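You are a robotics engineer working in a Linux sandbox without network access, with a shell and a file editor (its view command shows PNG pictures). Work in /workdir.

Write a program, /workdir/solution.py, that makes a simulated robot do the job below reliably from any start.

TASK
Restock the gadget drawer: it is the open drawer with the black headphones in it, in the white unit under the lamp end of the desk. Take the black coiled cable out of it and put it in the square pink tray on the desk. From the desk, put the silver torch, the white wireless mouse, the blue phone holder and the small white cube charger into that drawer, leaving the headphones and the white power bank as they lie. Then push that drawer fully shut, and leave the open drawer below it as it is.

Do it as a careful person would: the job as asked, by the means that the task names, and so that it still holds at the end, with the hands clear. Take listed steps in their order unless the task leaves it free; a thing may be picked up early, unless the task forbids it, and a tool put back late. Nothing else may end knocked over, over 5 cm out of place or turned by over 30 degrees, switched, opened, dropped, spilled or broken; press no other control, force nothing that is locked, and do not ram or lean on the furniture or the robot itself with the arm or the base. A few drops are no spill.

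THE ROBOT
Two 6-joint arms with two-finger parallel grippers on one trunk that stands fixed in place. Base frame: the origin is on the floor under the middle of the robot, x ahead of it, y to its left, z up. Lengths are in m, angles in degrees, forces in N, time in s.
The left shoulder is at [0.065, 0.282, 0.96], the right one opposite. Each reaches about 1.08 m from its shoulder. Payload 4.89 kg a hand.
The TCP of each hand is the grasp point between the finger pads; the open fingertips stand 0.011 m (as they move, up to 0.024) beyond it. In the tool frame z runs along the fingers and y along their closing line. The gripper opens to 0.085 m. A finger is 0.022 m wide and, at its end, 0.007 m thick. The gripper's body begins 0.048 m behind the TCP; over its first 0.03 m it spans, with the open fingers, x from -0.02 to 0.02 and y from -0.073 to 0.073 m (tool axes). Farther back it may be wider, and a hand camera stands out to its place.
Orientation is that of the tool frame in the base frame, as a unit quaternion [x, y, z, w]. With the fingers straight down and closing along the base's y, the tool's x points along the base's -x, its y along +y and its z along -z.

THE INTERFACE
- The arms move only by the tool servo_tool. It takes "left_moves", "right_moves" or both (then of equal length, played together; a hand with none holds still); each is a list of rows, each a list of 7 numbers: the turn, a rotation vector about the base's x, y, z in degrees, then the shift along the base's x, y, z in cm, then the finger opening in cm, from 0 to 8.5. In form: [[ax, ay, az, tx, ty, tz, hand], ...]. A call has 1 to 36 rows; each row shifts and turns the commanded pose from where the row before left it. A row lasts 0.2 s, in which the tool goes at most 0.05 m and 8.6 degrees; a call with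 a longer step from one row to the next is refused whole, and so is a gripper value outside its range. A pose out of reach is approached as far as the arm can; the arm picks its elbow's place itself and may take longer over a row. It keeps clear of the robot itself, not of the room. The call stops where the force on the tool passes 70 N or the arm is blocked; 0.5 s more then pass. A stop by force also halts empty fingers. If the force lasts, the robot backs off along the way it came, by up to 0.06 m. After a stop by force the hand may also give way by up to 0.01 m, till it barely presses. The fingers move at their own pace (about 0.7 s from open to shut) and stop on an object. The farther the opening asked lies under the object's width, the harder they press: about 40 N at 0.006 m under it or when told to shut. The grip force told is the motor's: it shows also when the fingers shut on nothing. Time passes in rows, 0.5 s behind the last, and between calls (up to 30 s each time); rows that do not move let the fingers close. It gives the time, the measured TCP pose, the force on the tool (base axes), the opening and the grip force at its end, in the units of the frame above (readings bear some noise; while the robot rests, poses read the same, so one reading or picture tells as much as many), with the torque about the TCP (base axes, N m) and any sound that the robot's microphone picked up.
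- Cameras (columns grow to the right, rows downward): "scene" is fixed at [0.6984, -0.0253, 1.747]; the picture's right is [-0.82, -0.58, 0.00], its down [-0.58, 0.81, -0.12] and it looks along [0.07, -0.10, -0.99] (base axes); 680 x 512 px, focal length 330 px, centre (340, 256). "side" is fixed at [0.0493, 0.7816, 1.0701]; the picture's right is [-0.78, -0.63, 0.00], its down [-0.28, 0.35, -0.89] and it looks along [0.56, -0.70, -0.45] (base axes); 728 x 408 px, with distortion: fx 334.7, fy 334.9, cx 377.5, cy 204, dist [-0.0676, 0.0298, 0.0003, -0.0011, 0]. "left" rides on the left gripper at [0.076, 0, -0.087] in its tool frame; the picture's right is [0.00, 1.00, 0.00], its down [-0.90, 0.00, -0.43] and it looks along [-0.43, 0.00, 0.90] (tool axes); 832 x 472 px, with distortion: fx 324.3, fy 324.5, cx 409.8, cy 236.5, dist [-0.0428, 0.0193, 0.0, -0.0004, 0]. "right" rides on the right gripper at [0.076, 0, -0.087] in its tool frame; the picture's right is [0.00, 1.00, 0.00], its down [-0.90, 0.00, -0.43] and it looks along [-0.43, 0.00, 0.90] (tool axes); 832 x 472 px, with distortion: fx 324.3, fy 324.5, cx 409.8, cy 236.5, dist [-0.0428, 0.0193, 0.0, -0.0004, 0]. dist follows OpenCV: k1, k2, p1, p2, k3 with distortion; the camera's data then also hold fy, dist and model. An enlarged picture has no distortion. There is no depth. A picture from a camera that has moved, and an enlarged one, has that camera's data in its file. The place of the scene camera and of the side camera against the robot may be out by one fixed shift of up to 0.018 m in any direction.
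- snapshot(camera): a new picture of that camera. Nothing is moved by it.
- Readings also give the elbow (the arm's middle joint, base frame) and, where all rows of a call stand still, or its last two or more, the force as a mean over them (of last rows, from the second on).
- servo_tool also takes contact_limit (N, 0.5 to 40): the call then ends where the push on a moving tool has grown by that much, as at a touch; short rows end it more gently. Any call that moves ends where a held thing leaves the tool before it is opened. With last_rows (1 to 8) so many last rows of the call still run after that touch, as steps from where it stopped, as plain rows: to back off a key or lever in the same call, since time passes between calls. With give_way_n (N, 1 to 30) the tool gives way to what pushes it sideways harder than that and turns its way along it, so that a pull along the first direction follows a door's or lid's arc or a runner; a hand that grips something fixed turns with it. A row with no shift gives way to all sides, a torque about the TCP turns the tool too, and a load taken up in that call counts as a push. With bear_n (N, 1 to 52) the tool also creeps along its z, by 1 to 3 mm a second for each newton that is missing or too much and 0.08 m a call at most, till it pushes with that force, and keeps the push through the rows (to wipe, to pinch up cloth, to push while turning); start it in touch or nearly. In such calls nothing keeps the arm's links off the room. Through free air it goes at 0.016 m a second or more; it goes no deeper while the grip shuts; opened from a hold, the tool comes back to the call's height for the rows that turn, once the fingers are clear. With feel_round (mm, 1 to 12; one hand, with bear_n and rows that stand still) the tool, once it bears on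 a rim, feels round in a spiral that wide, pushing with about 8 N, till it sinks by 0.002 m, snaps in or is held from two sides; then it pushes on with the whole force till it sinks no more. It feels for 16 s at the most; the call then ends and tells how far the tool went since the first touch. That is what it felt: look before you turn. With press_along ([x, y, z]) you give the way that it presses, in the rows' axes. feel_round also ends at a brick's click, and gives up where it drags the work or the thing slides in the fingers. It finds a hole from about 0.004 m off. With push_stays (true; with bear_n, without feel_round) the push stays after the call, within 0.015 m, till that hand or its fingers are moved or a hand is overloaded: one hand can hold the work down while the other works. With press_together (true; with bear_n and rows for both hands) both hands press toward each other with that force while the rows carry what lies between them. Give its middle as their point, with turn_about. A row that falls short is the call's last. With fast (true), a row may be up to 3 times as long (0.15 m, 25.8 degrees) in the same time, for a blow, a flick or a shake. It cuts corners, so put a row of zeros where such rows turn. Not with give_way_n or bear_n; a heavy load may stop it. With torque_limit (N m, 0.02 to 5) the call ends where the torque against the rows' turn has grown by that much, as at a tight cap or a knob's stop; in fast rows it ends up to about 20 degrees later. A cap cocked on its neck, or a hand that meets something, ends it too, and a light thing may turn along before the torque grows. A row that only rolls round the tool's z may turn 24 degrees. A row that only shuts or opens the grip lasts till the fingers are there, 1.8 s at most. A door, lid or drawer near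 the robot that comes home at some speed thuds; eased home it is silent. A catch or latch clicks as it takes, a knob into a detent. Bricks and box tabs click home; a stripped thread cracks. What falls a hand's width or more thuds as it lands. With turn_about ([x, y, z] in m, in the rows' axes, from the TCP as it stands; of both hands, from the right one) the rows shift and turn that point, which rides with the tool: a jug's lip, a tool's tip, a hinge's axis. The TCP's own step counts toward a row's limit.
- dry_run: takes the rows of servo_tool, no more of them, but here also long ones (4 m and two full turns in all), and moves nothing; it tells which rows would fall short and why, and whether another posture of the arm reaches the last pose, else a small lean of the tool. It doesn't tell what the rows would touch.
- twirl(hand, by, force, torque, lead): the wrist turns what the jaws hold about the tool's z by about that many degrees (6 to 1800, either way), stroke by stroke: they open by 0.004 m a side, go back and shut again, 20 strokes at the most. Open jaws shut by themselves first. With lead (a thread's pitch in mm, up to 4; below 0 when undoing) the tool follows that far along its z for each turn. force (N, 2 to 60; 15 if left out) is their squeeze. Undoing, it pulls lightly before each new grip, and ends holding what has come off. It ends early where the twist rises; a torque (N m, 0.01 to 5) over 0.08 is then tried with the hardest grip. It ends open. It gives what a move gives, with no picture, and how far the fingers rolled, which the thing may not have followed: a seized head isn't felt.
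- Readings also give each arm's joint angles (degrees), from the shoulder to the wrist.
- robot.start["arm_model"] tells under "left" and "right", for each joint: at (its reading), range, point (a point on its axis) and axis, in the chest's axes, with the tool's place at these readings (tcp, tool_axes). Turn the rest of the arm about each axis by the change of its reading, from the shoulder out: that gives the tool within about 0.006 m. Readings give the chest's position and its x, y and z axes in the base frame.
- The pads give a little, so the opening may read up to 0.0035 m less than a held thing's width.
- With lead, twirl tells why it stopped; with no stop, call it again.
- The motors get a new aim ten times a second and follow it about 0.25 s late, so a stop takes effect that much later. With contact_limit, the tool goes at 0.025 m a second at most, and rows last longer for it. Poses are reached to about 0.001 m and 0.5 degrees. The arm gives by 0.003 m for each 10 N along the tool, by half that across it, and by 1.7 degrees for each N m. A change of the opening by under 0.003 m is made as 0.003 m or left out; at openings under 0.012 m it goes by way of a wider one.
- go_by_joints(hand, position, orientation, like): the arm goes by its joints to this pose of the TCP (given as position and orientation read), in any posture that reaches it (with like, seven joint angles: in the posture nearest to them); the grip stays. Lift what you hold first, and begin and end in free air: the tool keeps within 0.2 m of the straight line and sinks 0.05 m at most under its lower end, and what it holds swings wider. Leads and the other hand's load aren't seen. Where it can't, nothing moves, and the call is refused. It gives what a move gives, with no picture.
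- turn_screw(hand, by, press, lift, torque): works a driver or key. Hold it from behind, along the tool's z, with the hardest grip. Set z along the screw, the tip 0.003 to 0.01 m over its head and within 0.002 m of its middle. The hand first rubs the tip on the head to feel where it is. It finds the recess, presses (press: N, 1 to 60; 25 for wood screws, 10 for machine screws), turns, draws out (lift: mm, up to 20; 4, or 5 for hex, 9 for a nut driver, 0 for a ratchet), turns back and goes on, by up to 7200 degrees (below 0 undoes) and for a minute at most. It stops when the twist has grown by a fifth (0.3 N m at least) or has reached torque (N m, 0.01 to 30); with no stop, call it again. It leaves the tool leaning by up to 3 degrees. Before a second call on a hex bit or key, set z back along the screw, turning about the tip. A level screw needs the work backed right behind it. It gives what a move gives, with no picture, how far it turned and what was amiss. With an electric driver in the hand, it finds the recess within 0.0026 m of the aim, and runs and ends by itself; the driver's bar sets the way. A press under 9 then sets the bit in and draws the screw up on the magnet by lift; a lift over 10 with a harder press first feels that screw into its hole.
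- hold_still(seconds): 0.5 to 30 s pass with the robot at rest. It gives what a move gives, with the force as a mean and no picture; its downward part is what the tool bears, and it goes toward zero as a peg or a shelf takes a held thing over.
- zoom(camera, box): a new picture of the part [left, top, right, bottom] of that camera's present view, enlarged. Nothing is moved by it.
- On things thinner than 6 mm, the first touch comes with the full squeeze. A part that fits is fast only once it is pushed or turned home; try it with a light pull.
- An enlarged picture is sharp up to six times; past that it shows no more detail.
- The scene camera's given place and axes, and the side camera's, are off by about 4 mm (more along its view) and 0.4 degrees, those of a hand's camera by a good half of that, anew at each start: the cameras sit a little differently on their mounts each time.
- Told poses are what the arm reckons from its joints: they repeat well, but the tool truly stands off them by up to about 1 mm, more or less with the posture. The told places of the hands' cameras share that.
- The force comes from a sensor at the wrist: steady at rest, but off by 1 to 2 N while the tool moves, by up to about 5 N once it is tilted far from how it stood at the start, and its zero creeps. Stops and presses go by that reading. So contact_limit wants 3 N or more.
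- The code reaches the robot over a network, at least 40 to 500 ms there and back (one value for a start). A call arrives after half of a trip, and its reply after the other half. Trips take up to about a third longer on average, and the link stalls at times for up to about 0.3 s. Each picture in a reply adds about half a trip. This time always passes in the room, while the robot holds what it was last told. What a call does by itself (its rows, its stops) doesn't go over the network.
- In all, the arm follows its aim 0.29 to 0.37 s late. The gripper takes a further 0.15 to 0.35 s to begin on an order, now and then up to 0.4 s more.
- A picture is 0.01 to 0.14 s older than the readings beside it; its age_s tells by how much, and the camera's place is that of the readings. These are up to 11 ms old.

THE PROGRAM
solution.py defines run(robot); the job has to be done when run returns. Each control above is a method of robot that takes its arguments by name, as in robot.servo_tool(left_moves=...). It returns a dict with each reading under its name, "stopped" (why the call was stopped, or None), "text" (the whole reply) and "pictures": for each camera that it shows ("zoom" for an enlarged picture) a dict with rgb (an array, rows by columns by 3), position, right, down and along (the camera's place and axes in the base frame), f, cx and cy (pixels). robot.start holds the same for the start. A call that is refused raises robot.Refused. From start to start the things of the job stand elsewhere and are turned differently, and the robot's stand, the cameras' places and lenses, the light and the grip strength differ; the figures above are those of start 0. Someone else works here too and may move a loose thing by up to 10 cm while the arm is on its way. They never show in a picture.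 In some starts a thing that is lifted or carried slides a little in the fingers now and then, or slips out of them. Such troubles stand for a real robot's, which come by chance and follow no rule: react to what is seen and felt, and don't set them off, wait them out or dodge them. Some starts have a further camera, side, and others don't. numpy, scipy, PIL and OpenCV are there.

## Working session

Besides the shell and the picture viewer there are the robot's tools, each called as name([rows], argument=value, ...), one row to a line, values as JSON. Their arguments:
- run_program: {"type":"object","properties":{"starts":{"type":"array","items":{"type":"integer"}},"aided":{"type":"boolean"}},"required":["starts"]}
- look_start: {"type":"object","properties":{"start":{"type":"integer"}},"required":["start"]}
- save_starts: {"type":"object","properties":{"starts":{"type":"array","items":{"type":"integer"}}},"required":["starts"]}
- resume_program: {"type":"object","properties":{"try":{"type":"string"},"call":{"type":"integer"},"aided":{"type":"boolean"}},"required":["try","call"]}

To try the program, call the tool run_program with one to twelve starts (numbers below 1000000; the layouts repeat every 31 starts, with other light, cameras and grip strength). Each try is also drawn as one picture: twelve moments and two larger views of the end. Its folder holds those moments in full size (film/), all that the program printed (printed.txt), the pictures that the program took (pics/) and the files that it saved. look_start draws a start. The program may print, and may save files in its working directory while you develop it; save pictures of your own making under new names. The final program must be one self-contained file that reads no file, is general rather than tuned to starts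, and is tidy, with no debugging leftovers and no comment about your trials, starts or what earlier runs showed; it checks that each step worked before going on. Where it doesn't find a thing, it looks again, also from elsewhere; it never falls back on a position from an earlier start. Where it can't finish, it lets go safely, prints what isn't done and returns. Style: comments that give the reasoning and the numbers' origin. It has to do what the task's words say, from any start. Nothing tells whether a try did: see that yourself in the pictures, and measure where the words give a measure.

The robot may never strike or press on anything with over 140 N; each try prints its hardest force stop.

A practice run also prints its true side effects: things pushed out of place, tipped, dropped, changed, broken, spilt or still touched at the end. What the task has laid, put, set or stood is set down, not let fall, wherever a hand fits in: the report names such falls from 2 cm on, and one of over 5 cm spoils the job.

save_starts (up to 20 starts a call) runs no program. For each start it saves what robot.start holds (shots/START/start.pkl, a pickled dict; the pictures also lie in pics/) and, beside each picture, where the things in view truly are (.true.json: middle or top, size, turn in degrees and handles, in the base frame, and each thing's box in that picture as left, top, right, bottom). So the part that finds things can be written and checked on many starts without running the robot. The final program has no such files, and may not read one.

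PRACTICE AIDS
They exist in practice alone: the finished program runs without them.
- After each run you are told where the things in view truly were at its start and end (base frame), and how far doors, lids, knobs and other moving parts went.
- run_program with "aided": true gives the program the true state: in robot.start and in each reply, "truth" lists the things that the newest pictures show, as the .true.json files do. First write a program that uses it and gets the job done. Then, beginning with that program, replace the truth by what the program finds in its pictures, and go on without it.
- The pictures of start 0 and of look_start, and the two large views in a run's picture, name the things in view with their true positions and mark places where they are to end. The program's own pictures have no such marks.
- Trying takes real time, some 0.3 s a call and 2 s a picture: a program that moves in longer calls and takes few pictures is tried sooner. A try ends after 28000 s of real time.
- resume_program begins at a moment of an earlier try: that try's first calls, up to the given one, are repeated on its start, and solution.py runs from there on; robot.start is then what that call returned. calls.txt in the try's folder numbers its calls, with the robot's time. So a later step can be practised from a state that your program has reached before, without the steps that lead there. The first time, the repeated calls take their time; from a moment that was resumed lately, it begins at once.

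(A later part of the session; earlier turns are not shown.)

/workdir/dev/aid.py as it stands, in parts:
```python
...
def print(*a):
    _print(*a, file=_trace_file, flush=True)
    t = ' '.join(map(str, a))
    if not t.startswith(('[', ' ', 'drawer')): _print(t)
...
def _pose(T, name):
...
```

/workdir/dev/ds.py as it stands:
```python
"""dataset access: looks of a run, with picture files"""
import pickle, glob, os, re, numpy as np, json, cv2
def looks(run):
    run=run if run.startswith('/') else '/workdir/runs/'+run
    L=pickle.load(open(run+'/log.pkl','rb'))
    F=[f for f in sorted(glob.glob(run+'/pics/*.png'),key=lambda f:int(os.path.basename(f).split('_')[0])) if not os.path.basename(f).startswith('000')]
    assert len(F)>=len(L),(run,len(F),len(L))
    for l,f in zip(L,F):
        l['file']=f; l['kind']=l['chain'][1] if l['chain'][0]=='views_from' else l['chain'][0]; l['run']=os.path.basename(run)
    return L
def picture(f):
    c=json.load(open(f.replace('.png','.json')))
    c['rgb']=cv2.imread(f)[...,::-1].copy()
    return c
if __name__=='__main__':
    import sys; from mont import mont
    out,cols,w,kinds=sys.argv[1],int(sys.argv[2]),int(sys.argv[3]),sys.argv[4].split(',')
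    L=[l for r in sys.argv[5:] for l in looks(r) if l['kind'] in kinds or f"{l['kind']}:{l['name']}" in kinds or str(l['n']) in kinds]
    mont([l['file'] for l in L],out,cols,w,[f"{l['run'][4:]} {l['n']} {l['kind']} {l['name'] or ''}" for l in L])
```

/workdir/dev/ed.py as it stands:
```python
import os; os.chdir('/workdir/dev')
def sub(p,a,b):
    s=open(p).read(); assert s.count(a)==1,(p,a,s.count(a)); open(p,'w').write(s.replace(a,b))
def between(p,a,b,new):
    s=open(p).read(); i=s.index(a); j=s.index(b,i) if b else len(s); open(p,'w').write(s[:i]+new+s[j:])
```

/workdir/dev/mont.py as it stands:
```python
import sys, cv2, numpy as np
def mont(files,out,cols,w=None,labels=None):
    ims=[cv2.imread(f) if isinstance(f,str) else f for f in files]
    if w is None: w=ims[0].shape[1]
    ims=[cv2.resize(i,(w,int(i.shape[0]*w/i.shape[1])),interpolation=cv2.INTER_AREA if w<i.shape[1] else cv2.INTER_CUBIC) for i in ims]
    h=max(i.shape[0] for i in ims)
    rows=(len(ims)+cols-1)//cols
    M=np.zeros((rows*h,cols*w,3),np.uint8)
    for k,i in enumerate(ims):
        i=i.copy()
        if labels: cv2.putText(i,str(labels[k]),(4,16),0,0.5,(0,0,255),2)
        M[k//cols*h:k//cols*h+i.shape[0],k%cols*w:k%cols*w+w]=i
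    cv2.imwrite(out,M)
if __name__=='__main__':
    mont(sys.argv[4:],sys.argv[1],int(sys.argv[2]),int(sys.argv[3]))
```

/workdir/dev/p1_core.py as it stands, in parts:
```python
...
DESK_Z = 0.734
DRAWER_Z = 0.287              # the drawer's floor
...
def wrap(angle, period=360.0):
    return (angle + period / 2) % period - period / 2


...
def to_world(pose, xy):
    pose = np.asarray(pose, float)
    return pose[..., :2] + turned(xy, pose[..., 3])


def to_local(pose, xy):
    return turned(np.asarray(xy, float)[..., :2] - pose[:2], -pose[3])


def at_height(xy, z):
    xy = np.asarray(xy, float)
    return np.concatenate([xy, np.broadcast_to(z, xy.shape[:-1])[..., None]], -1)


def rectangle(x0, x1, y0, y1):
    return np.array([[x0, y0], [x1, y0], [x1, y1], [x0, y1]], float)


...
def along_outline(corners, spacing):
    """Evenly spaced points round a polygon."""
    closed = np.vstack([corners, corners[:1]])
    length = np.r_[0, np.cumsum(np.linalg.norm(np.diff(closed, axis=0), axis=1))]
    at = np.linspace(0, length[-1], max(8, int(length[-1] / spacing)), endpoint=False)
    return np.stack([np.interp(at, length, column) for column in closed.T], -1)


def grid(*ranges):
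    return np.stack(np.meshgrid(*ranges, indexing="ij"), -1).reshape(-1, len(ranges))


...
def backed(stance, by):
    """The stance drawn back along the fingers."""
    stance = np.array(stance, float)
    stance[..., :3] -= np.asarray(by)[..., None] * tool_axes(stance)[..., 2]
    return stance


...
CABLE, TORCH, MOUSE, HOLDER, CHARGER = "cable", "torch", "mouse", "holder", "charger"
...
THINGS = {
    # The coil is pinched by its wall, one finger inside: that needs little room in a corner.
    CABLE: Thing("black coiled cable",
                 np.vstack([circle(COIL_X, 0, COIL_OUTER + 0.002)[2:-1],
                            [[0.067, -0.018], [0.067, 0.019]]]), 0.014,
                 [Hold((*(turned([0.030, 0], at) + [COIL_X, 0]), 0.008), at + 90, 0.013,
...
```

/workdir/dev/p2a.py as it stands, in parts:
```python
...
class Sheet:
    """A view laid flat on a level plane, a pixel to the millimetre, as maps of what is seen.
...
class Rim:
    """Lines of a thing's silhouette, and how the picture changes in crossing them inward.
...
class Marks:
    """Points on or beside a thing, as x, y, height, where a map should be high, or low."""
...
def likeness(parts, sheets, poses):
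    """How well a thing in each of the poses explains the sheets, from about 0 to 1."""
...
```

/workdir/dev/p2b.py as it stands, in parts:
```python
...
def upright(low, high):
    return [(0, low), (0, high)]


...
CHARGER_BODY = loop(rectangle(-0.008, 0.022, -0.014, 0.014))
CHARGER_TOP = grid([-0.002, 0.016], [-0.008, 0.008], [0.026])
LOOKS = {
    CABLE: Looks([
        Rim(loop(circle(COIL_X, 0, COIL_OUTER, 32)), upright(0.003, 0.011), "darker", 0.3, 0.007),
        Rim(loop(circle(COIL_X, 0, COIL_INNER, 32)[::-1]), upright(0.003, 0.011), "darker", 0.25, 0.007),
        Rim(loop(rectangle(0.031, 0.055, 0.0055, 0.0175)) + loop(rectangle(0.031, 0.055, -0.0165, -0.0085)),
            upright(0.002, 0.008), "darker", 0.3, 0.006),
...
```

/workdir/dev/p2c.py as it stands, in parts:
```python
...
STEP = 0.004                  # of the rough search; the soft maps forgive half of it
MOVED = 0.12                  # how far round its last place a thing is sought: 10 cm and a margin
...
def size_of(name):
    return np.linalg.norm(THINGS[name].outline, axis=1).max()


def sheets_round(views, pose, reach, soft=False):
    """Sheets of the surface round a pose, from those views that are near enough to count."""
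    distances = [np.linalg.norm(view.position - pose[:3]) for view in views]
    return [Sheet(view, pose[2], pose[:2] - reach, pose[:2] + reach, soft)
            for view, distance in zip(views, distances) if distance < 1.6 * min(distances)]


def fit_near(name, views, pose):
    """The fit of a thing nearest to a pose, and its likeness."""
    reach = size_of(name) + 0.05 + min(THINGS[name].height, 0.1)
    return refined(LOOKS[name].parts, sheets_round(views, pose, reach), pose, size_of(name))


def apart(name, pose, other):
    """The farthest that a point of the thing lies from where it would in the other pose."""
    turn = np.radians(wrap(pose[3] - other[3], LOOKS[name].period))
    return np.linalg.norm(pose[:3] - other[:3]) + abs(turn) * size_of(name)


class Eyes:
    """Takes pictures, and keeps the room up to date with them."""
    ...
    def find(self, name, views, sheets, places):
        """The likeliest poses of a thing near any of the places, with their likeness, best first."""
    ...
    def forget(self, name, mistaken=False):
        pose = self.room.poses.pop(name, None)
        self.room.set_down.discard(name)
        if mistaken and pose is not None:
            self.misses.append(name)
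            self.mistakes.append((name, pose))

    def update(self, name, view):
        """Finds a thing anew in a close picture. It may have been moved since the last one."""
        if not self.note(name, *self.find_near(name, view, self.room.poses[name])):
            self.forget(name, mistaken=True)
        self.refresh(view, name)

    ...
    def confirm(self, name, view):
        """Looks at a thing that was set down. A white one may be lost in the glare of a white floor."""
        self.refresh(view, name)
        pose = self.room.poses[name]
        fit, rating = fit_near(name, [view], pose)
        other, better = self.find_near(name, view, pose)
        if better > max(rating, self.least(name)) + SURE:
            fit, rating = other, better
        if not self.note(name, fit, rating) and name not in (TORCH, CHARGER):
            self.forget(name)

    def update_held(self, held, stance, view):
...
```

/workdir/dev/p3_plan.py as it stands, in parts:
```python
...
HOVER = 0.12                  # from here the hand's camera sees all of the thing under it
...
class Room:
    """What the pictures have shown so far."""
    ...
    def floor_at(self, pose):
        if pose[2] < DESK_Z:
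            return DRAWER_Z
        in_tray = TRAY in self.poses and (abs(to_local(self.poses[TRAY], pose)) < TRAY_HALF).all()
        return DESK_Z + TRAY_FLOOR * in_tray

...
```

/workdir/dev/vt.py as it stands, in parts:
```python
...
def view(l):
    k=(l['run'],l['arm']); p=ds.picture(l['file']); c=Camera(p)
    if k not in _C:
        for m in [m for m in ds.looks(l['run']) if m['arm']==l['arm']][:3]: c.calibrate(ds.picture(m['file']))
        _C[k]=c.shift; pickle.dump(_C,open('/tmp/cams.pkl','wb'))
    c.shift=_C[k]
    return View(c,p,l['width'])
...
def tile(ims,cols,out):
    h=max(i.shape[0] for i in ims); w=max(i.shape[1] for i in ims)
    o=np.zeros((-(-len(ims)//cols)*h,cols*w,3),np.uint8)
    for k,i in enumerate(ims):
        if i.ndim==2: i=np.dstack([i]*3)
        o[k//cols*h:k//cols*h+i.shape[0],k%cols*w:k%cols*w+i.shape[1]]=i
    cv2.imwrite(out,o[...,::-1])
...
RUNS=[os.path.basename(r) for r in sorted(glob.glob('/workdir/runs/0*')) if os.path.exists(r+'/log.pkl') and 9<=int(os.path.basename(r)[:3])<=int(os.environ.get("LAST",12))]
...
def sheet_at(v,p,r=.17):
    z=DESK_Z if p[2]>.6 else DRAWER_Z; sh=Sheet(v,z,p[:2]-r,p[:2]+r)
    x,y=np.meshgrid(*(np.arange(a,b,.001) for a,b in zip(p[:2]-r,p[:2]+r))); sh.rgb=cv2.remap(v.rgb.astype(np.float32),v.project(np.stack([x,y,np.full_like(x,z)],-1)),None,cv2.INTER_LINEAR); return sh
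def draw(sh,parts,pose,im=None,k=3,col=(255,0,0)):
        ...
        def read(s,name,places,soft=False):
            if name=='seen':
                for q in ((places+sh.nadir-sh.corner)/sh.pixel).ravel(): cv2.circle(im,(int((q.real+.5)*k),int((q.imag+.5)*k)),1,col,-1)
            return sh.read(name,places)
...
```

```bash
cd /workdir && export OMP_NUM_THREADS=1; grep -h "charger\|Trouble" runs/020_start53/trace.txt | cut -c1-170; echo; grep -h "charger" runs/020_start61/trace.txt | cut -c1-170;  grep -h "inspect" runs/020_start*/trace.txt | cut -c1-170; grep -h "cable" runs/020_start62/trace.txt | tail -2
```

```text
      note survey charger [  0.808  -0.51    0.734 262.02 ] 0.25 REJECTED err [-178.  -409.9    0.     8. ]
      note inspect charger [  0.761  -0.528   0.734 180.256] 0.29 REJECTED err [-224.5 -428.4    0.   -73.7]
      note inspect charger [  0.989  -0.101   0.734 253.372] 0.69 ok err [ 3.3 -1.3  0.  -0.6]
      note update charger [ 0.98  -0.107  0.734 -1.081] 0.33 REJECTED err [ -5.7  -7.3   0.  104.9]
Trouble: the small white cube charger is not where it was
      note survey charger [  0.758   0.404   0.734 179.175] 0.24 REJECTED err [-227.7  503.7    0.   -74.8]
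      note inspect charger [  0.829   0.309   0.734 179.744] 0.30 REJECTED err [-157.2  408.7    0.   -74.3]
      note survey charger [ 1.084 -0.519  0.734 89.332] 0.26 REJECTED err [  98.  -419.5    0.  -164.7]
      note inspect charger [  1.072  -0.505   0.734 269.587] 0.36 REJECTED err [  86.  -405.5    0.    15.6]
      note inspect charger [ 1.121 -0.734  0.734  1.081] 0.43 ok err [ 134.6 -634.     0.   107.1]
Trouble: neither arm can take the small white cube charger where it lies
      note survey charger [ 0.906  0.314  0.734 96.899] 0.18 REJECTED err [ -80.4  414.4    0.  -157.1]
      note inspect charger [  0.845   0.236   0.734 339.972] 0.33 REJECTED err [-141.4  336.4    0.    86. ]
      note survey charger [  1.054   0.387   0.734 284.211] 0.23 REJECTED err [ 68.3 487.1   0.   30.2]
      note inspect charger [  1.142  -0.734   0.734 179.744] 0.43 ok err [ 156.1 -634.     0.   -74.3]
Trouble: neither arm can take the small white cube charger where it lies
      note survey charger [  0.749  -0.276   0.734 269.587] 0.18 REJECTED err [-236.5 -175.8    0.    15.6]
      note inspect charger [ 0.815 -0.173  0.734 92.575] 0.25 REJECTED err [-171.   -73.3    0.  -161.4]
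      note survey charger [  1.071  -0.695   0.734 266.344] 0.26 REJECTED err [  84.6 -595.     0.    12.3]
      note inspect charger [  1.136  -0.734   0.734 179.744] 0.43 ok err [ 149.6 -634.     0.   -74.3]
Trouble: neither arm can take the small white cube charger where it lies
      note survey charger [  0.993  -0.062   0.734 274.993] 0.14 REJECTED err [ 7.4 38.2  0.  21. ]
      note survey charger [  1.071  -0.695   0.734 268.506] 0.23 REJECTED err [  84.6 -595.5    0.    14.5]
      note inspect charger [ 1.105 -0.774  0.734  2.162] 0.44 ok err [ 118.6 -674.5    0.   108.2]
Trouble: neither arm can take the small white cube charger where it lies
Trouble: neither arm can take the small white cube charger where it lies
      note survey charger [ 0.986 -0.146  0.734  1.081] 0.18 REJECTED err [  0.2 -46.3   0.  107.1]
      note inspect charger [ 0.985 -0.114  0.734 73.627] 0.44 ok err [ -1.3 -14.3   0.  179.6]
      note update charger [  0.989  -0.102   0.734 252.291] 0.56 ok err [ 3.2 -1.8  0.  -1.7]
      note update charger [  0.987  -0.1     0.734 253.883] 0.71 ok err [ 0.7 -0.3  0.  -0.1]
[404] t=650.8 still_there charger True
[407] t=657.4 take charger right stance [ 0.983 -0.098  0.761] [164. -21.   0.] open 0.069 w 0.045 cost 6.0 gripw 0.0452
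      release charger [ 0.817  0.046  0.734 19.885] early 0.0038
      note confirm charger [ 0.817  0.045  0.734 20.966] 0.87 ok err [ 1.6 -1.5  0.   1. ]
      note update charger [ 0.816  0.046  0.734 20.028] 0.87 ok err [ 1.1 -0.4  0.   0. ]
[424] t=690.0 still_there charger True
[427] t=696.6 take charger left stance [0.82  0.047 0.762] [-160.  -14.   -0.] open 0.052 w 0.028 cost 0.8 gripw 0.028
      release charger [  0.585   0.139   0.287 269.656] early 0.0
      note confirm charger [  0.586   0.139   0.287 267.494] 0.66 ok err [ 1.3 -1.   0.  -1.5]

      note survey charger [  0.991  -0.152   0.734 208.421] 0.51 REJECTED err [ 2.1 -1.4  0.  -2.6]
      note inspect charger [  0.991  -0.153   0.734 209.502] 0.82 ok err [ 1.6 -1.9  0.  -1.5]
      note update charger [  0.991  -0.152   0.734 210.583] 0.81 ok err [ 1.6 -1.4  0.  -0.4]
[175] t=407.2 still_there charger True
[178] t=415.6 take charger right stance [ 0.981 -0.159  0.762] [30. 14.  0.] open 0.045 w 0.028 cost 5.4 gripw 0.0279
      release charger [  0.817   0.041   0.734 140.229] early 0.0002
      note confirm charger [  0.817   0.041   0.734 140.229] 0.79 ok err [ 0.8 -1.1  0.   0.2]
      note update charger [  0.816   0.042   0.734 140.199] 0.93 ok err [ 0.3 -0.1  0.   0.2]
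[194] t=448.9 still_there charger True
[197] t=457.6 take charger left stance [0.81  0.047 0.76 ] [-40.  -0.   0.] open 0.052 w 0.028 cost 0.0 gripw 0.0279
      release charger [  0.574   0.178   0.287 180.   ] early -0.0002
      note confirm charger [  0.574   0.178   0.287 180.   ] 0.68 ok err [0.5 0.  0.  0. ]
      note inspect tray [ 0.878 -0.071  0.734  0.   ] 0.68 ok err [ 2.9 -0.6  0.   0. ]
      note inspect holder [  0.783   0.05    0.734 138.913] 0.81 ok err [ 1.1 -0.9  0.  -0.1]
      note inspect mouse [  0.79   -0.236   0.734 109.259] 0.79 ok err [ 2.5 -0.4  0.   0.3]
      note inspect torch [  0.831  -0.414   0.734 249.848] 0.83 ok err [ 1.2 -1.   0.   0.8]
      note inspect charger [  0.761  -0.528   0.734 180.256] 0.29 REJECTED err [-224.5 -428.4    0.   -73.7]
      note inspect charger [  0.989  -0.101   0.734 253.372] 0.69 ok err [ 3.3 -1.3  0.  -0.6]
      note inspect cable [  0.479   0.345   0.287 200.835] 0.76 ok err [ 0.1 -1.3  0.   0.8]
      note inspect charger [  0.829   0.309   0.734 179.744] 0.30 REJECTED err [-157.2  408.7    0.   -74.3]
      note inspect charger [  1.072  -0.505   0.734 269.587] 0.36 REJECTED err [  86.  -405.5    0.    15.6]
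      note inspect charger [ 1.121 -0.734  0.734  1.081] 0.43 ok err [ 134.6 -634.     0.   107.1]
      note inspect charger [  0.845   0.236   0.734 339.972] 0.33 REJECTED err [-141.4  336.4    0.    86. ]
      note inspect charger [  1.142  -0.734   0.734 179.744] 0.43 ok err [ 156.1 -634.     0.   -74.3]
      note inspect charger [ 0.815 -0.173  0.734 92.575] 0.25 REJECTED err [-171.   -73.3    0.  -161.4]
      note inspect charger [  1.136  -0.734   0.734 179.744] 0.43 ok err [ 149.6 -634.     0.   -74.3]
      note inspect charger [ 1.105 -0.774  0.734  2.162] 0.44 ok err [ 118.6 -674.5    0.   108.2]
      note inspect charger [ 0.985 -0.114  0.734 73.627] 0.44 ok err [ -1.3 -14.3   0.  179.6]
      note inspect tray [ 0.874 -0.071  0.734 -0.289] 0.73 ok err [-0.7 -1.4  0.  -0.3]
      note inspect holder [  0.814   0.046   0.734 115.474] 0.78 ok err [ 1.8  0.9  0.  -0.5]
      note inspect mouse [  0.898  -0.265   0.734 220.509] 0.83 ok err [ 1.1 -1.3  0.   0.5]
      note inspect torch [  0.811  -0.372   0.734 172.797] 0.72 ok err [ 2.  -0.6  0.   0.8]
      note inspect charger [  0.991  -0.153   0.734 209.502] 0.82 ok err [ 1.6 -1.9  0.  -1.5]
      note inspect cable [ 0.55   0.288  0.287 97.156] 0.75 ok err [1.  0.5 0.  1.2]
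      note inspect tray [ 0.873 -0.071  0.734  0.   ] 0.79 ok err [-2.3 -0.6  0.   0. ]
      note inspect holder [0.862 0.039 0.734 3.715] 0.83 ok err [-1.2 -0.1  0.  -0.3]
      note inspect mouse [  0.976  -0.226   0.734 100.99 ] 0.80 ok err [-0.1 -0.2  0.  -0. ]
      note inspect torch [ 0.833 -0.461  0.734 18.109] 0.88 ok err [-1.1 -0.9  0.   0.1]
      note inspect charger [  0.948   0.115   0.734 154.822] 0.85 ok err [-1.4  1.1  0.   1.8]
      note inspect cable [  0.411   0.305   0.287 257.966] 0.66 ok err [-1.5  0.   0.   2. ]
      note inspect tray [ 0.874 -0.121  0.734  0.   ] 0.78 ok err [-1. -1.  0.  0.]
      note inspect holder [  0.78    0.036   0.734 191.502] 0.82 ok err [ 0.5 -1.   0.   0.5]
      note inspect mouse [  0.791  -0.257   0.734 173.841] 0.75 ok err [-0.  -1.   0.  -0.2]
      note inspect torch [  0.797  -0.38    0.734 149.85 ] 0.70 ok err [ 0.  -0.5  0.  -0.1]
      note inspect charger [  0.764  -0.097   0.734 179.175] 0.98 ok err [ 0.  -1.   0.   0.2]
      note inspect cable [  0.431   0.217   0.287 349.362] 0.74 ok err [-0.5 -0.2  0.   0.4]
      note confirm cable [ 0.863 -0.072  0.738 35.177] 0.55 ok err [0.2 1.4 0.  0.2]
      note confirm cable [ 0.862 -0.074  0.738 35.177] 0.71 ok err [-0.8 -0.6  0.   0.2]
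```

View /workdir/runs/020_start53/film.png

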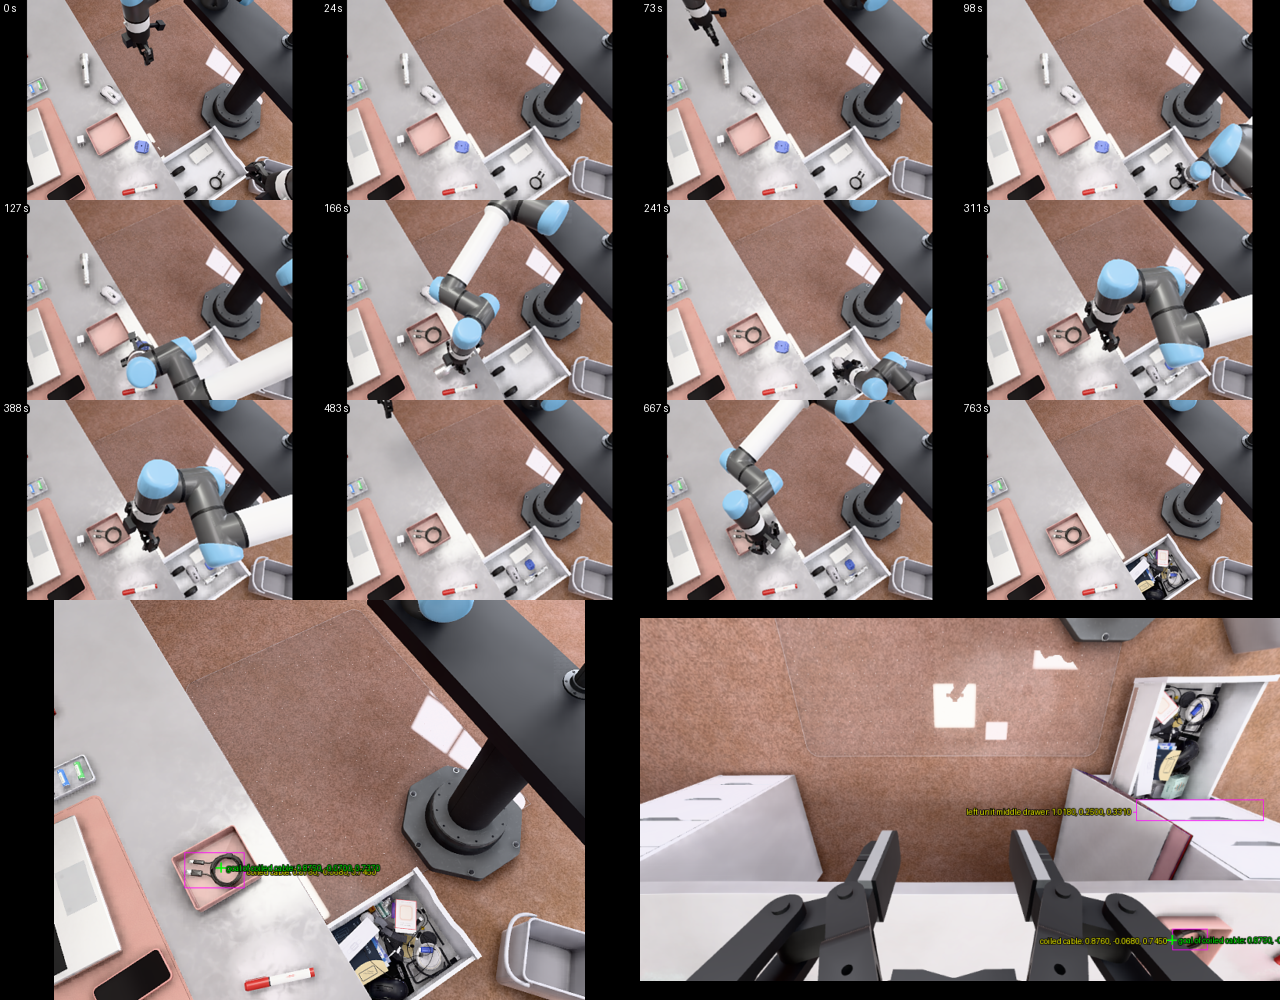

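```bash
cd /workdir/dev && export OMP_NUM_THREADS=1; cat > t14.py <<'E'
exec(open('vt.py').read())
L=ds.looks('020_start53'); ims=[]
p=np.array([.986,-.1,DESK_Z,-106.])
sel=[l for l in L if l['name']==CHARGER and l['kind'] in('look_again','approach','follow_leads') and np.linalg.norm(l['stance'][:2]-p[:2])<.16 and l['n']<410]+[l for l in L if l['kind']=='survey_desk'][1:4]+[l for l in L if l['kind']=='survey_desk' and l['n']>280][1:3]
for l in sel:
    v=view(l); q,r=fit_near(CHARGER,[v],p); sh=sheet_at(v,p,.05)
    print(l['n'],l['kind'],l['stance'].round(2),(q-p).round(4),round(r,2),[round(float(likeness([x],[sheets_round([v],q,.1)[0]],q)[0]),2) for x in LOOKS[CHARGER].parts])
    ims.append(draw(sh,LOOKS[CHARGER].parts[:1],q,k=4))
tile(ims,4,'/workdir/v/a.png')
E
python3 t14.py
```

```text
166 look_again [  0.93  -0.08   0.87 -16.68  27.97  -0.11] [ 0.006  -0.002   0.      3.2432] 0.34 [0.09, 0.08, 0.19, 0.0, -0.05, 0.01, 0.0, 0.0, 0.0]
397 look_again [  0.94  -0.1    0.87 -16.26  21.08  -0.02] [ 0.003  -0.002   0.     -3.2432] 0.68 [0.3, 0.14, 0.26, -0.01, -0.05, 0.03, 0.0, 0.0, 0.0]
402 look_again [  0.93  -0.08   0.87 162.08 -28.46  -0.04] [ 0.0005 -0.0005  0.      0.    ] 0.85 [0.38, 0.14, 0.33, 0.0, -0.05, 0.05, 0.0, 0.0, 0.0]
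404 approach [  0.97  -0.09   0.8  164.11 -20.72   0.02] [ 0.     -0.0005  0.     -1.0811] 0.66 [0.32, 0.11, 0.16, 0.0, 0.03, 0.03, 0.0, 0.0, 0.0]
12 survey_desk [ 0.79  0.08  1.02  0.02 15.06 -0.12] [ 0.006  -0.004   0.     14.0537] 0.4 [0.24, 0.08, 0.12, 0.0, -0.05, 0.01, 0.0, 0.0, 0.0]
15 survey_desk [ 0.79 -0.13  1.02  0.   14.7   0.  ] [ 0.002  -0.0035  0.     -1.0811] 0.47 [0.24, 0.13, 0.1, 0.0, -0.04, 0.03, 0.0, 0.0, 0.0]
20 survey_desk [ 0.79 -0.05  1.02 -0.47 14.7   0.06] [ 0.0055 -0.0015  0.     -2.1621] 0.41 [0.19, 0.12, 0.13, 0.0, -0.05, 0.02, 0.0, 0.0, 0.0]
288 survey_desk [ 0.79 -0.3   1.02 -0.24 15.17  0.03] [ 0.004  -0.001   0.     -3.2432] 0.3 [0.18, 0.09, 0.0, 0.0, 0.03, -0.01, 0.0, 0.0, 0.0]
291 survey_desk [ 0.79 -0.52  1.02 -0.1  14.95 -0.1 ] [ 0.003  -0.0005  0.     -3.2432] 0.31 [0.2, 0.07, 0.0, 0.0, 0.01, 0.02, 0.0, 0.0, 0.0]
```

View /workdir/v/a.png

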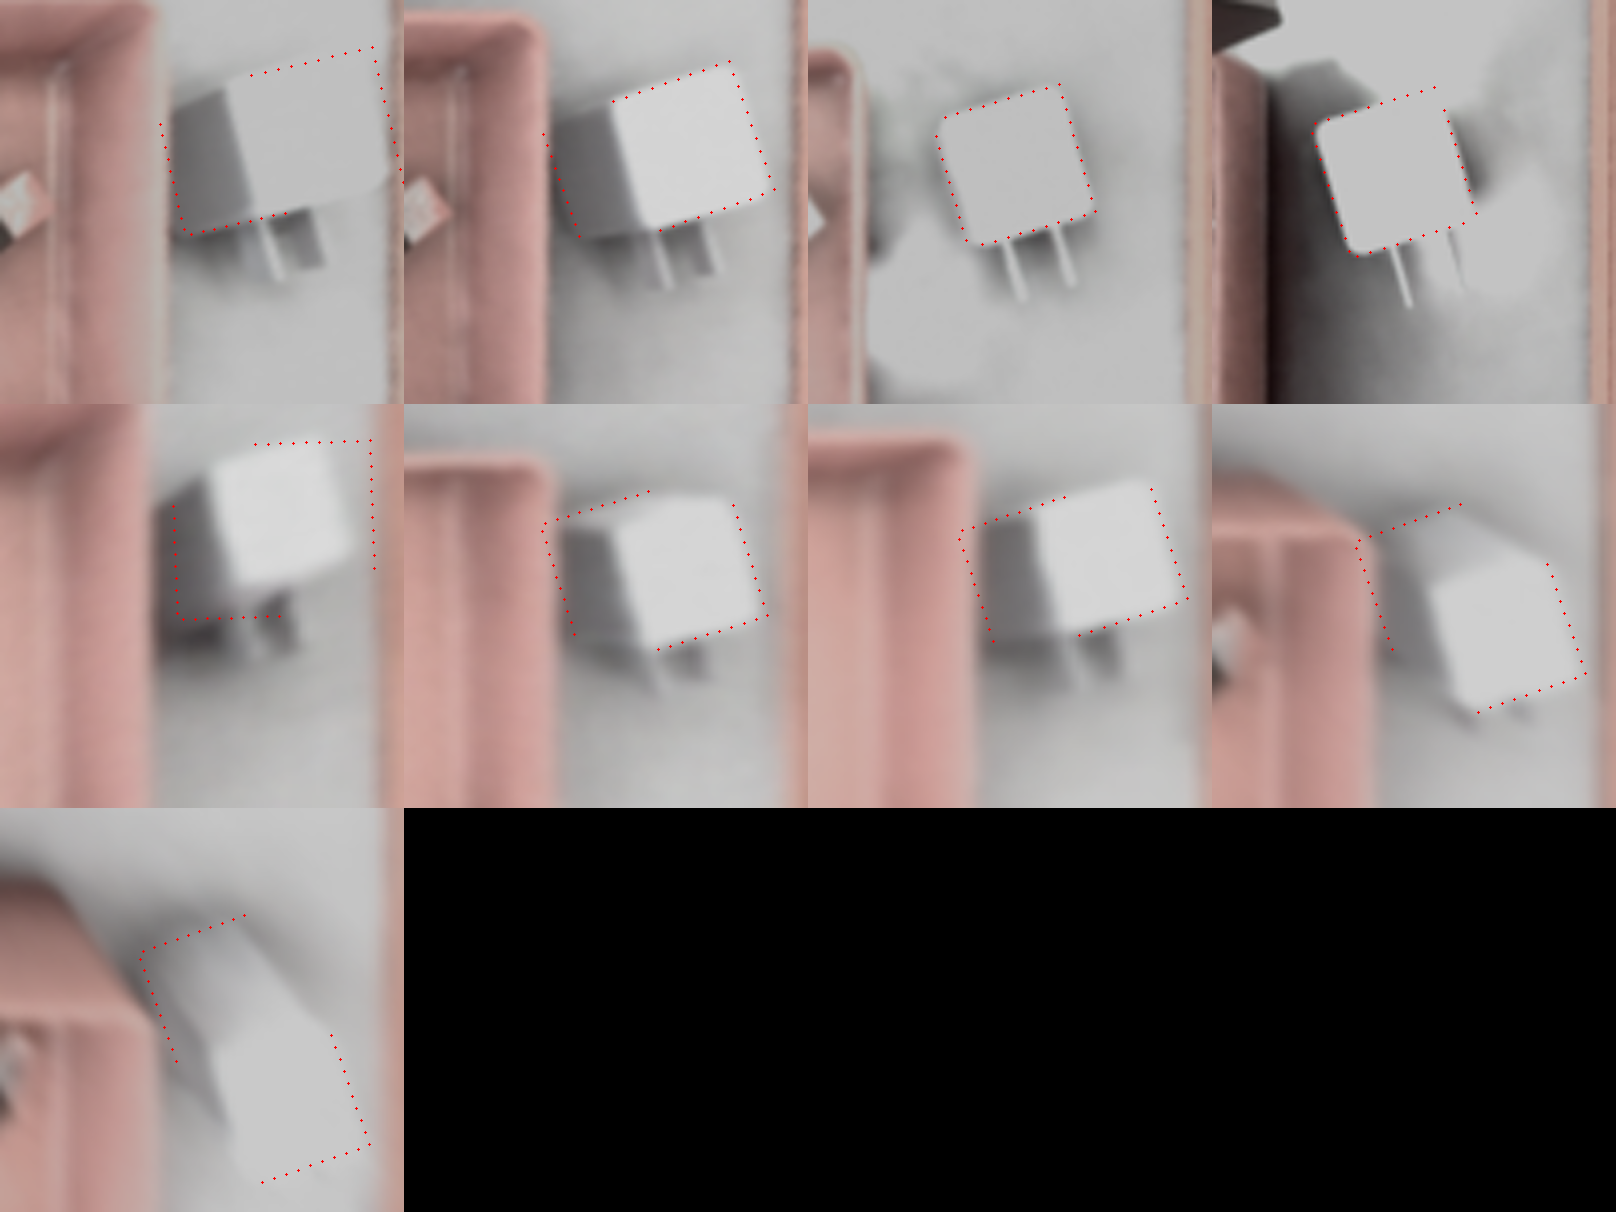

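```bash
cd /workdir/dev && export OMP_NUM_THREADS=1; cat > /tmp/e1.py <<'E'
exec(open('/workdir/dev/ed.py').read())
p='p2c.py'
sub(p,'''            self.misses.append(name)
            self.mistakes.append((name, pose))''','''            self.mistakes.append((name, pose))''')
sub(p,'''            self.forget(name, mistaken=True)
''','''            self.forget(name)
''')
E
python3 /tmp/e1.py
cat > t15.py <<'E'
"""mine positives / phantoms for a thing, with per-part features:  t15.py name k n"""
exec(open('vt.py').read())
exec(open('cand.py').read())
name=sys.argv[1]; C=CAND[name]; out=[]
def truth(Ls,name):
    p=[q for q in (_pose(l['truth'],name) for l in Ls) if q is not None]; return p[-1] if p else None
def feats(views,pose):
    sh=sheets_round(views,pose,size_of(name)+.08)
    return [float(likeness([x],sh,pose)[0]/x.weight) for x in C.values()]
for run in RUNS[int(sys.argv[2])::int(sys.argv[3])]:
    L=ds.looks(run); groups=[]; last=None
    for l in L:
        if l['kind']=='survey_desk':
            if last!='survey_desk' or len(groups[-1])==6: groups.append([])
            groups[-1].append(l)
        last=l['kind']
    groups=groups[:2 if 'start53' not in run else 6]+[[l] for l in L if l['name']==name and l['kind'] in('look_again','release','follow_leads')][:8]
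    for g in groups:
        p=truth(g,name); l=g[-1]
        if p is None and len(g)>1: continue
        room=Room(); room.drawer,room.desk=l['drawer'],l['desk']; E=Eyes(None,room); views=[view(x) for x in g]
        for n in THINGS:
            q=truth(L[:L.index(l)+1] if False else [x for x in L if x['n']<=l['n']],n)
            if q is not None and n!=name: room.poses[n]=q
        kind='survey' if len(g)>1 else 'close'
        if kind=='survey':
            if p[2]<.7: continue
            xr,yr=(-.01,.33),(-.95,.19); corners=to_world(room.desk,rectangle(*xr,*yr))
            sheets=[Sheet(v,DESK_Z,corners.min(0)-.08,corners.max(0)+.14,soft=True) for v in views]
            places=to_world(room.desk,grid(np.arange(*xr,STEP),np.arange(*yr,STEP)))
        else:
            c=l['stance'].copy(); c=backed(c,-HOVER)[:4]; c[2]=DESK_Z if c[2]>.6 else DRAWER_Z
            if p is not None and np.linalg.norm(p[:3]-c[:3])>.1: p=None
            sheets=sheets_round(views,c,.25,soft=True); st=np.arange(-MOVED,MOVED,STEP); places=c[:2]+grid(st,st)
        rec=dict(run=run,n=l['n'],kind=kind,z=sheets[0].z)
        if p is not None:
            p[2]=room.floor_at(p); sh=sheets_round(views,p,size_of(name)+.08); st=np.arange(-4,5)*.001; P=p+grid(st,st,[0],np.degrees(st/2/size_of(name)))
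            r=likeness(LOOKS[name].parts,sh,P); q=P[r.argmax()]; f=E.find(name,views,sheets,places)
            rank=[k for k,(x,_) in enumerate(f) if x is not None and np.linalg.norm(x[:2]-p[:2])<.03]
            e=None if not rank else np.r_[to_local(p,f[rank[0]][0])*1000,wrap(f[rank[0]][0][3]-p[3],LOOKS[name].period)]
            out.append(dict(rec,y=1,pose=q,s=r.max(),f=feats(views,q),rank=rank[0] if rank else 9,e=e))
            for x,s in f:
                if x is not None and np.linalg.norm(x[:2]-p[:2])<.03 and apart(name,x,p)>.012: out.append(dict(rec,y=-1,pose=x,s=s,f=feats(views,x),pos=out[[k for k,o in enumerate(out) if o['y']==1][-1]]['f']))
            places=places[np.linalg.norm(places-p[:2],axis=1)>size_of(name)+.02]
        for x,s in E.find(name,views,sheets,places)[:4]:
            if x is not None and (p is None or np.linalg.norm(x[:2]-p[:2])>size_of(name)+.01): out.append(dict(rec,y=0,pose=x,s=s,f=feats(views,x)))
pickle.dump(out,open(f'/tmp/R15_{name}_{sys.argv[2]}.pkl','wb'))
E
cat > cand.py <<'E'
PRONGS=[[(-0.010,y),(-0.021,y)] for y in (-0.0063,0.0063)]
CAND={CHARGER:dict(
 sil_b=Rim(CHARGER_BODY, upright(0.002, 0.024), "brighter", 1, 0.003),
 sil_e=Rim(CHARGER_BODY, upright(0.002, 0.024), "edge", 1, 0.003),
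 top_b=Rim(CHARGER_BODY, [(0,0.025)], "brighter", 1, 0.003),
 top_e=Rim(CHARGER_BODY, [(0,0.025)], "edge", 1, 0.003),
 prong=Marks(grid([-0.015, -0.018, -0.021], [-0.0063, 0.0063], [0.014]), "glint", 1),
 gap=Marks(grid([-0.015, -0.018, -0.021], [0], [0.014]), "glint", 1),
 gapglow=Marks(grid([-0.013, -0.017], [0], [0.013]), "glow", 1),
 prongbusy=Marks(grid([-0.015, -0.019], [-0.0063, 0.0063], [0.014]), "busy", 1),
 around=Marks(at_height(along_outline(rectangle(-0.013, 0.027, -0.019, 0.019), 0.012), 0.012), "glow", 1),
 around_top=Marks(at_height(along_outline(rectangle(-0.012, 0.026, -0.018, 0.018), 0.012), 0.025), "glow", 1),
 tint=Marks(CHARGER_TOP, "tint", 1), dark=Marks(CHARGER_TOP, "dark", 1), seam=Marks(CHARGER_TOP, "seam", 1),
 glow=Marks(grid([-0.004, 0.018], [-0.010, 0.010], [0.026]), "glow", 1),
 busy=Marks(grid([0.001, 0.007, 0.013], [-0.006, 0, 0.006], [0.026]), "busy", 1),
)}
E
export LAST=20; (timeout 1700 python3 t15.py charger 0 2 > /tmp/f1.txt 2>&1 &  timeout 1700 python3 t15.py charger 1 2 > /tmp/f2.txt 2>&1; wait); cat /tmp/f1.txt /tmp/f2.txt
```

```text
(no output)
```

```bash
cd /workdir; ls; ls dev; wc -l dev/p*.py; cat dev/cand.py; cat dev/t15.py
```

```text
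dev
pics
runs
shots
solution.py
start0
v
aid.py
base_explore.py
build.py
cand.py
dict_.py
ds.py
ed.py
fz.py
mont.py
p1_core.py
p2a.py
p2a_old.py
p2b.py
p2b_old.py
p2c.py
p3_plan.py
p4_job.py
show.py
sum3.py
summ.py
summ2.py
t1.py
t10.py
t11.py
t12.py
t13.py
t14.py
t15.py
t2.py
t2r.py
t3.py
t4.py
t5.py
t6.py
t6r.py
t7.py
t8.py
t9.py
t9r.py
t_cal.py
t_dbg.py
t_ik.py
t_plan.py
t_push.py
u.py
vt.py
   403 dev/p1_core.py
   322 dev/p2a.py
   247 dev/p2a_old.py
   136 dev/p2b.py
   113 dev/p2b_old.py
   263 dev/p2c.py
   300 dev/p3_plan.py
   352 dev/p4_job.py
  2136 total
PRONGS=[[(-0.010,y),(-0.021,y)] for y in (-0.0063,0.0063)]
CAND={CHARGER:dict(
 sil_b=Rim(CHARGER_BODY, upright(0.002, 0.024), "brighter", 1, 0.003),
 sil_e=Rim(CHARGER_BODY, upright(0.002, 0.024), "edge", 1, 0.003),
 top_b=Rim(CHARGER_BODY, [(0,0.025)], "brighter", 1, 0.003),
 top_e=Rim(CHARGER_BODY, [(0,0.025)], "edge", 1, 0.003),
 prong=Marks(grid([-0.015, -0.018, -0.021], [-0.0063, 0.0063], [0.014]), "glint", 1),
 gap=Marks(grid([-0.015, -0.018, -0.021], [0], [0.014]), "glint", 1),
 gapglow=Marks(grid([-0.013, -0.017], [0], [0.013]), "glow", 1),
 prongbusy=Marks(grid([-0.015, -0.019], [-0.0063, 0.0063], [0.014]), "busy", 1),
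 around=Marks(at_height(along_outline(rectangle(-0.013, 0.027, -0.019, 0.019), 0.012), 0.012), "glow", 1),
 around_top=Marks(at_height(along_outline(rectangle(-0.012, 0.026, -0.018, 0.018), 0.012), 0.025), "glow", 1),
 tint=Marks(CHARGER_TOP, "tint", 1), dark=Marks(CHARGER_TOP, "dark", 1), seam=Marks(CHARGER_TOP, "seam", 1),
 glow=Marks(grid([-0.004, 0.018], [-0.010, 0.010], [0.026]), "glow", 1),
 busy=Marks(grid([0.001, 0.007, 0.013], [-0.006, 0, 0.006], [0.026]), "busy", 1),
)}
"""mine positives / phantoms for a thing, with per-part features:  t15.py name k n"""
exec(open('vt.py').read())
exec(open('cand.py').read())
name=sys.argv[1]; C=CAND[name]; out=[]
def truth(Ls,name):
    p=[q for q in (_pose(l['truth'],name) for l in Ls) if q is not None]; return p[-1] if p else None
def feats(views,pose):
    sh=sheets_round(views,pose,size_of(name)+.08)
    return [float(likeness([x],sh,pose)[0]/x.weight) for x in C.values()]
for run in RUNS[int(sys.argv[2])::int(sys.argv[3])]:
    L=ds.looks(run); groups=[]; last=None
    for l in L:
        if l['kind']=='survey_desk':
            if last!='survey_desk' or len(groups[-1])==6: groups.append([])
            groups[-1].append(l)
        last=l['kind']
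    groups=groups[:2 if 'start53' not in run else 6]+[[l] for l in L if l['name']==name and l['kind'] in('look_again','release','follow_leads')][:8]
    for g in groups:
        p=truth(g,name); l=g[-1]
        if p is None and len(g)>1: continue
        room=Room(); room.drawer,room.desk=l['drawer'],l['desk']; E=Eyes(None,room); views=[view(x) for x in g]
        for n in THINGS:
            q=truth(L[:L.index(l)+1] if False else [x for x in L if x['n']<=l['n']],n)
            if q is not None and n!=name: room.poses[n]=q
        kind='survey' if len(g)>1 else 'close'
        if kind=='survey':
            if p[2]<.7: continue
            xr,yr=(-.01,.33),(-.95,.19); corners=to_world(room.desk,rectangle(*xr,*yr))
            sheets=[Sheet(v,DESK_Z,corners.min(0)-.08,corners.max(0)+.14,soft=True) for v in views]
            places=to_world(room.desk,grid(np.arange(*xr,STEP),np.arange(*yr,STEP)))
        else:
            c=l['stance'].copy(); c=backed(c,-HOVER)[:4]; c[2]=DESK_Z if c[2]>.6 else DRAWER_Z
            if p is not None and np.linalg.norm(p[:3]-c[:3])>.1: p=None
            sheets=sheets_round(views,c,.25,soft=True); st=np.arange(-MOVED,MOVED,STEP); places=c[:2]+grid(st,st)
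        rec=dict(run=run,n=l['n'],kind=kind,z=sheets[0].z)
        if p is not None:
            p[2]=room.floor_at(p); sh=sheets_round(views,p,size_of(name)+.08); st=np.arange(-4,5)*.001; P=p+grid(st,st,[0],np.degrees(st/2/size_of(name)))
            r=likeness(LOOKS[name].parts,sh,P); q=P[r.argmax()]; f=E.find(name,views,sheets,places)
            rank=[k for k,(x,_) in enumerate(f) if x is not None and np.linalg.norm(x[:2]-p[:2])<.03]
            e=None if not rank else np.r_[to_local(p,f[rank[0]][0])*1000,wrap(f[rank[0]][0][3]-p[3],LOOKS[name].period)]
            out.append(dict(rec,y=1,pose=q,s=r.max(),f=feats(views,q),rank=rank[0] if rank else 9,e=e))
            for x,s in f:
                if x is not None and np.linalg.norm(x[:2]-p[:2])<.03 and apart(name,x,p)>.012: out.append(dict(rec,y=-1,pose=x,s=s,f=feats(views,x),pos=out[[k for k,o in enumerate(out) if o['y']==1][-1]]['f']))
            places=places[np.linalg.norm(places-p[:2],axis=1)>size_of(name)+.02]
        for x,s in E.find(name,views,sheets,places)[:4]:
            if x is not None and (p is None or np.linalg.norm(x[:2]-p[:2])>size_of(name)+.01): out.append(dict(rec,y=0,pose=x,s=s,f=feats(views,x)))
pickle.dump(out,open(f'/tmp/R15_{name}_{sys.argv[2]}.pkl','wb'))
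```

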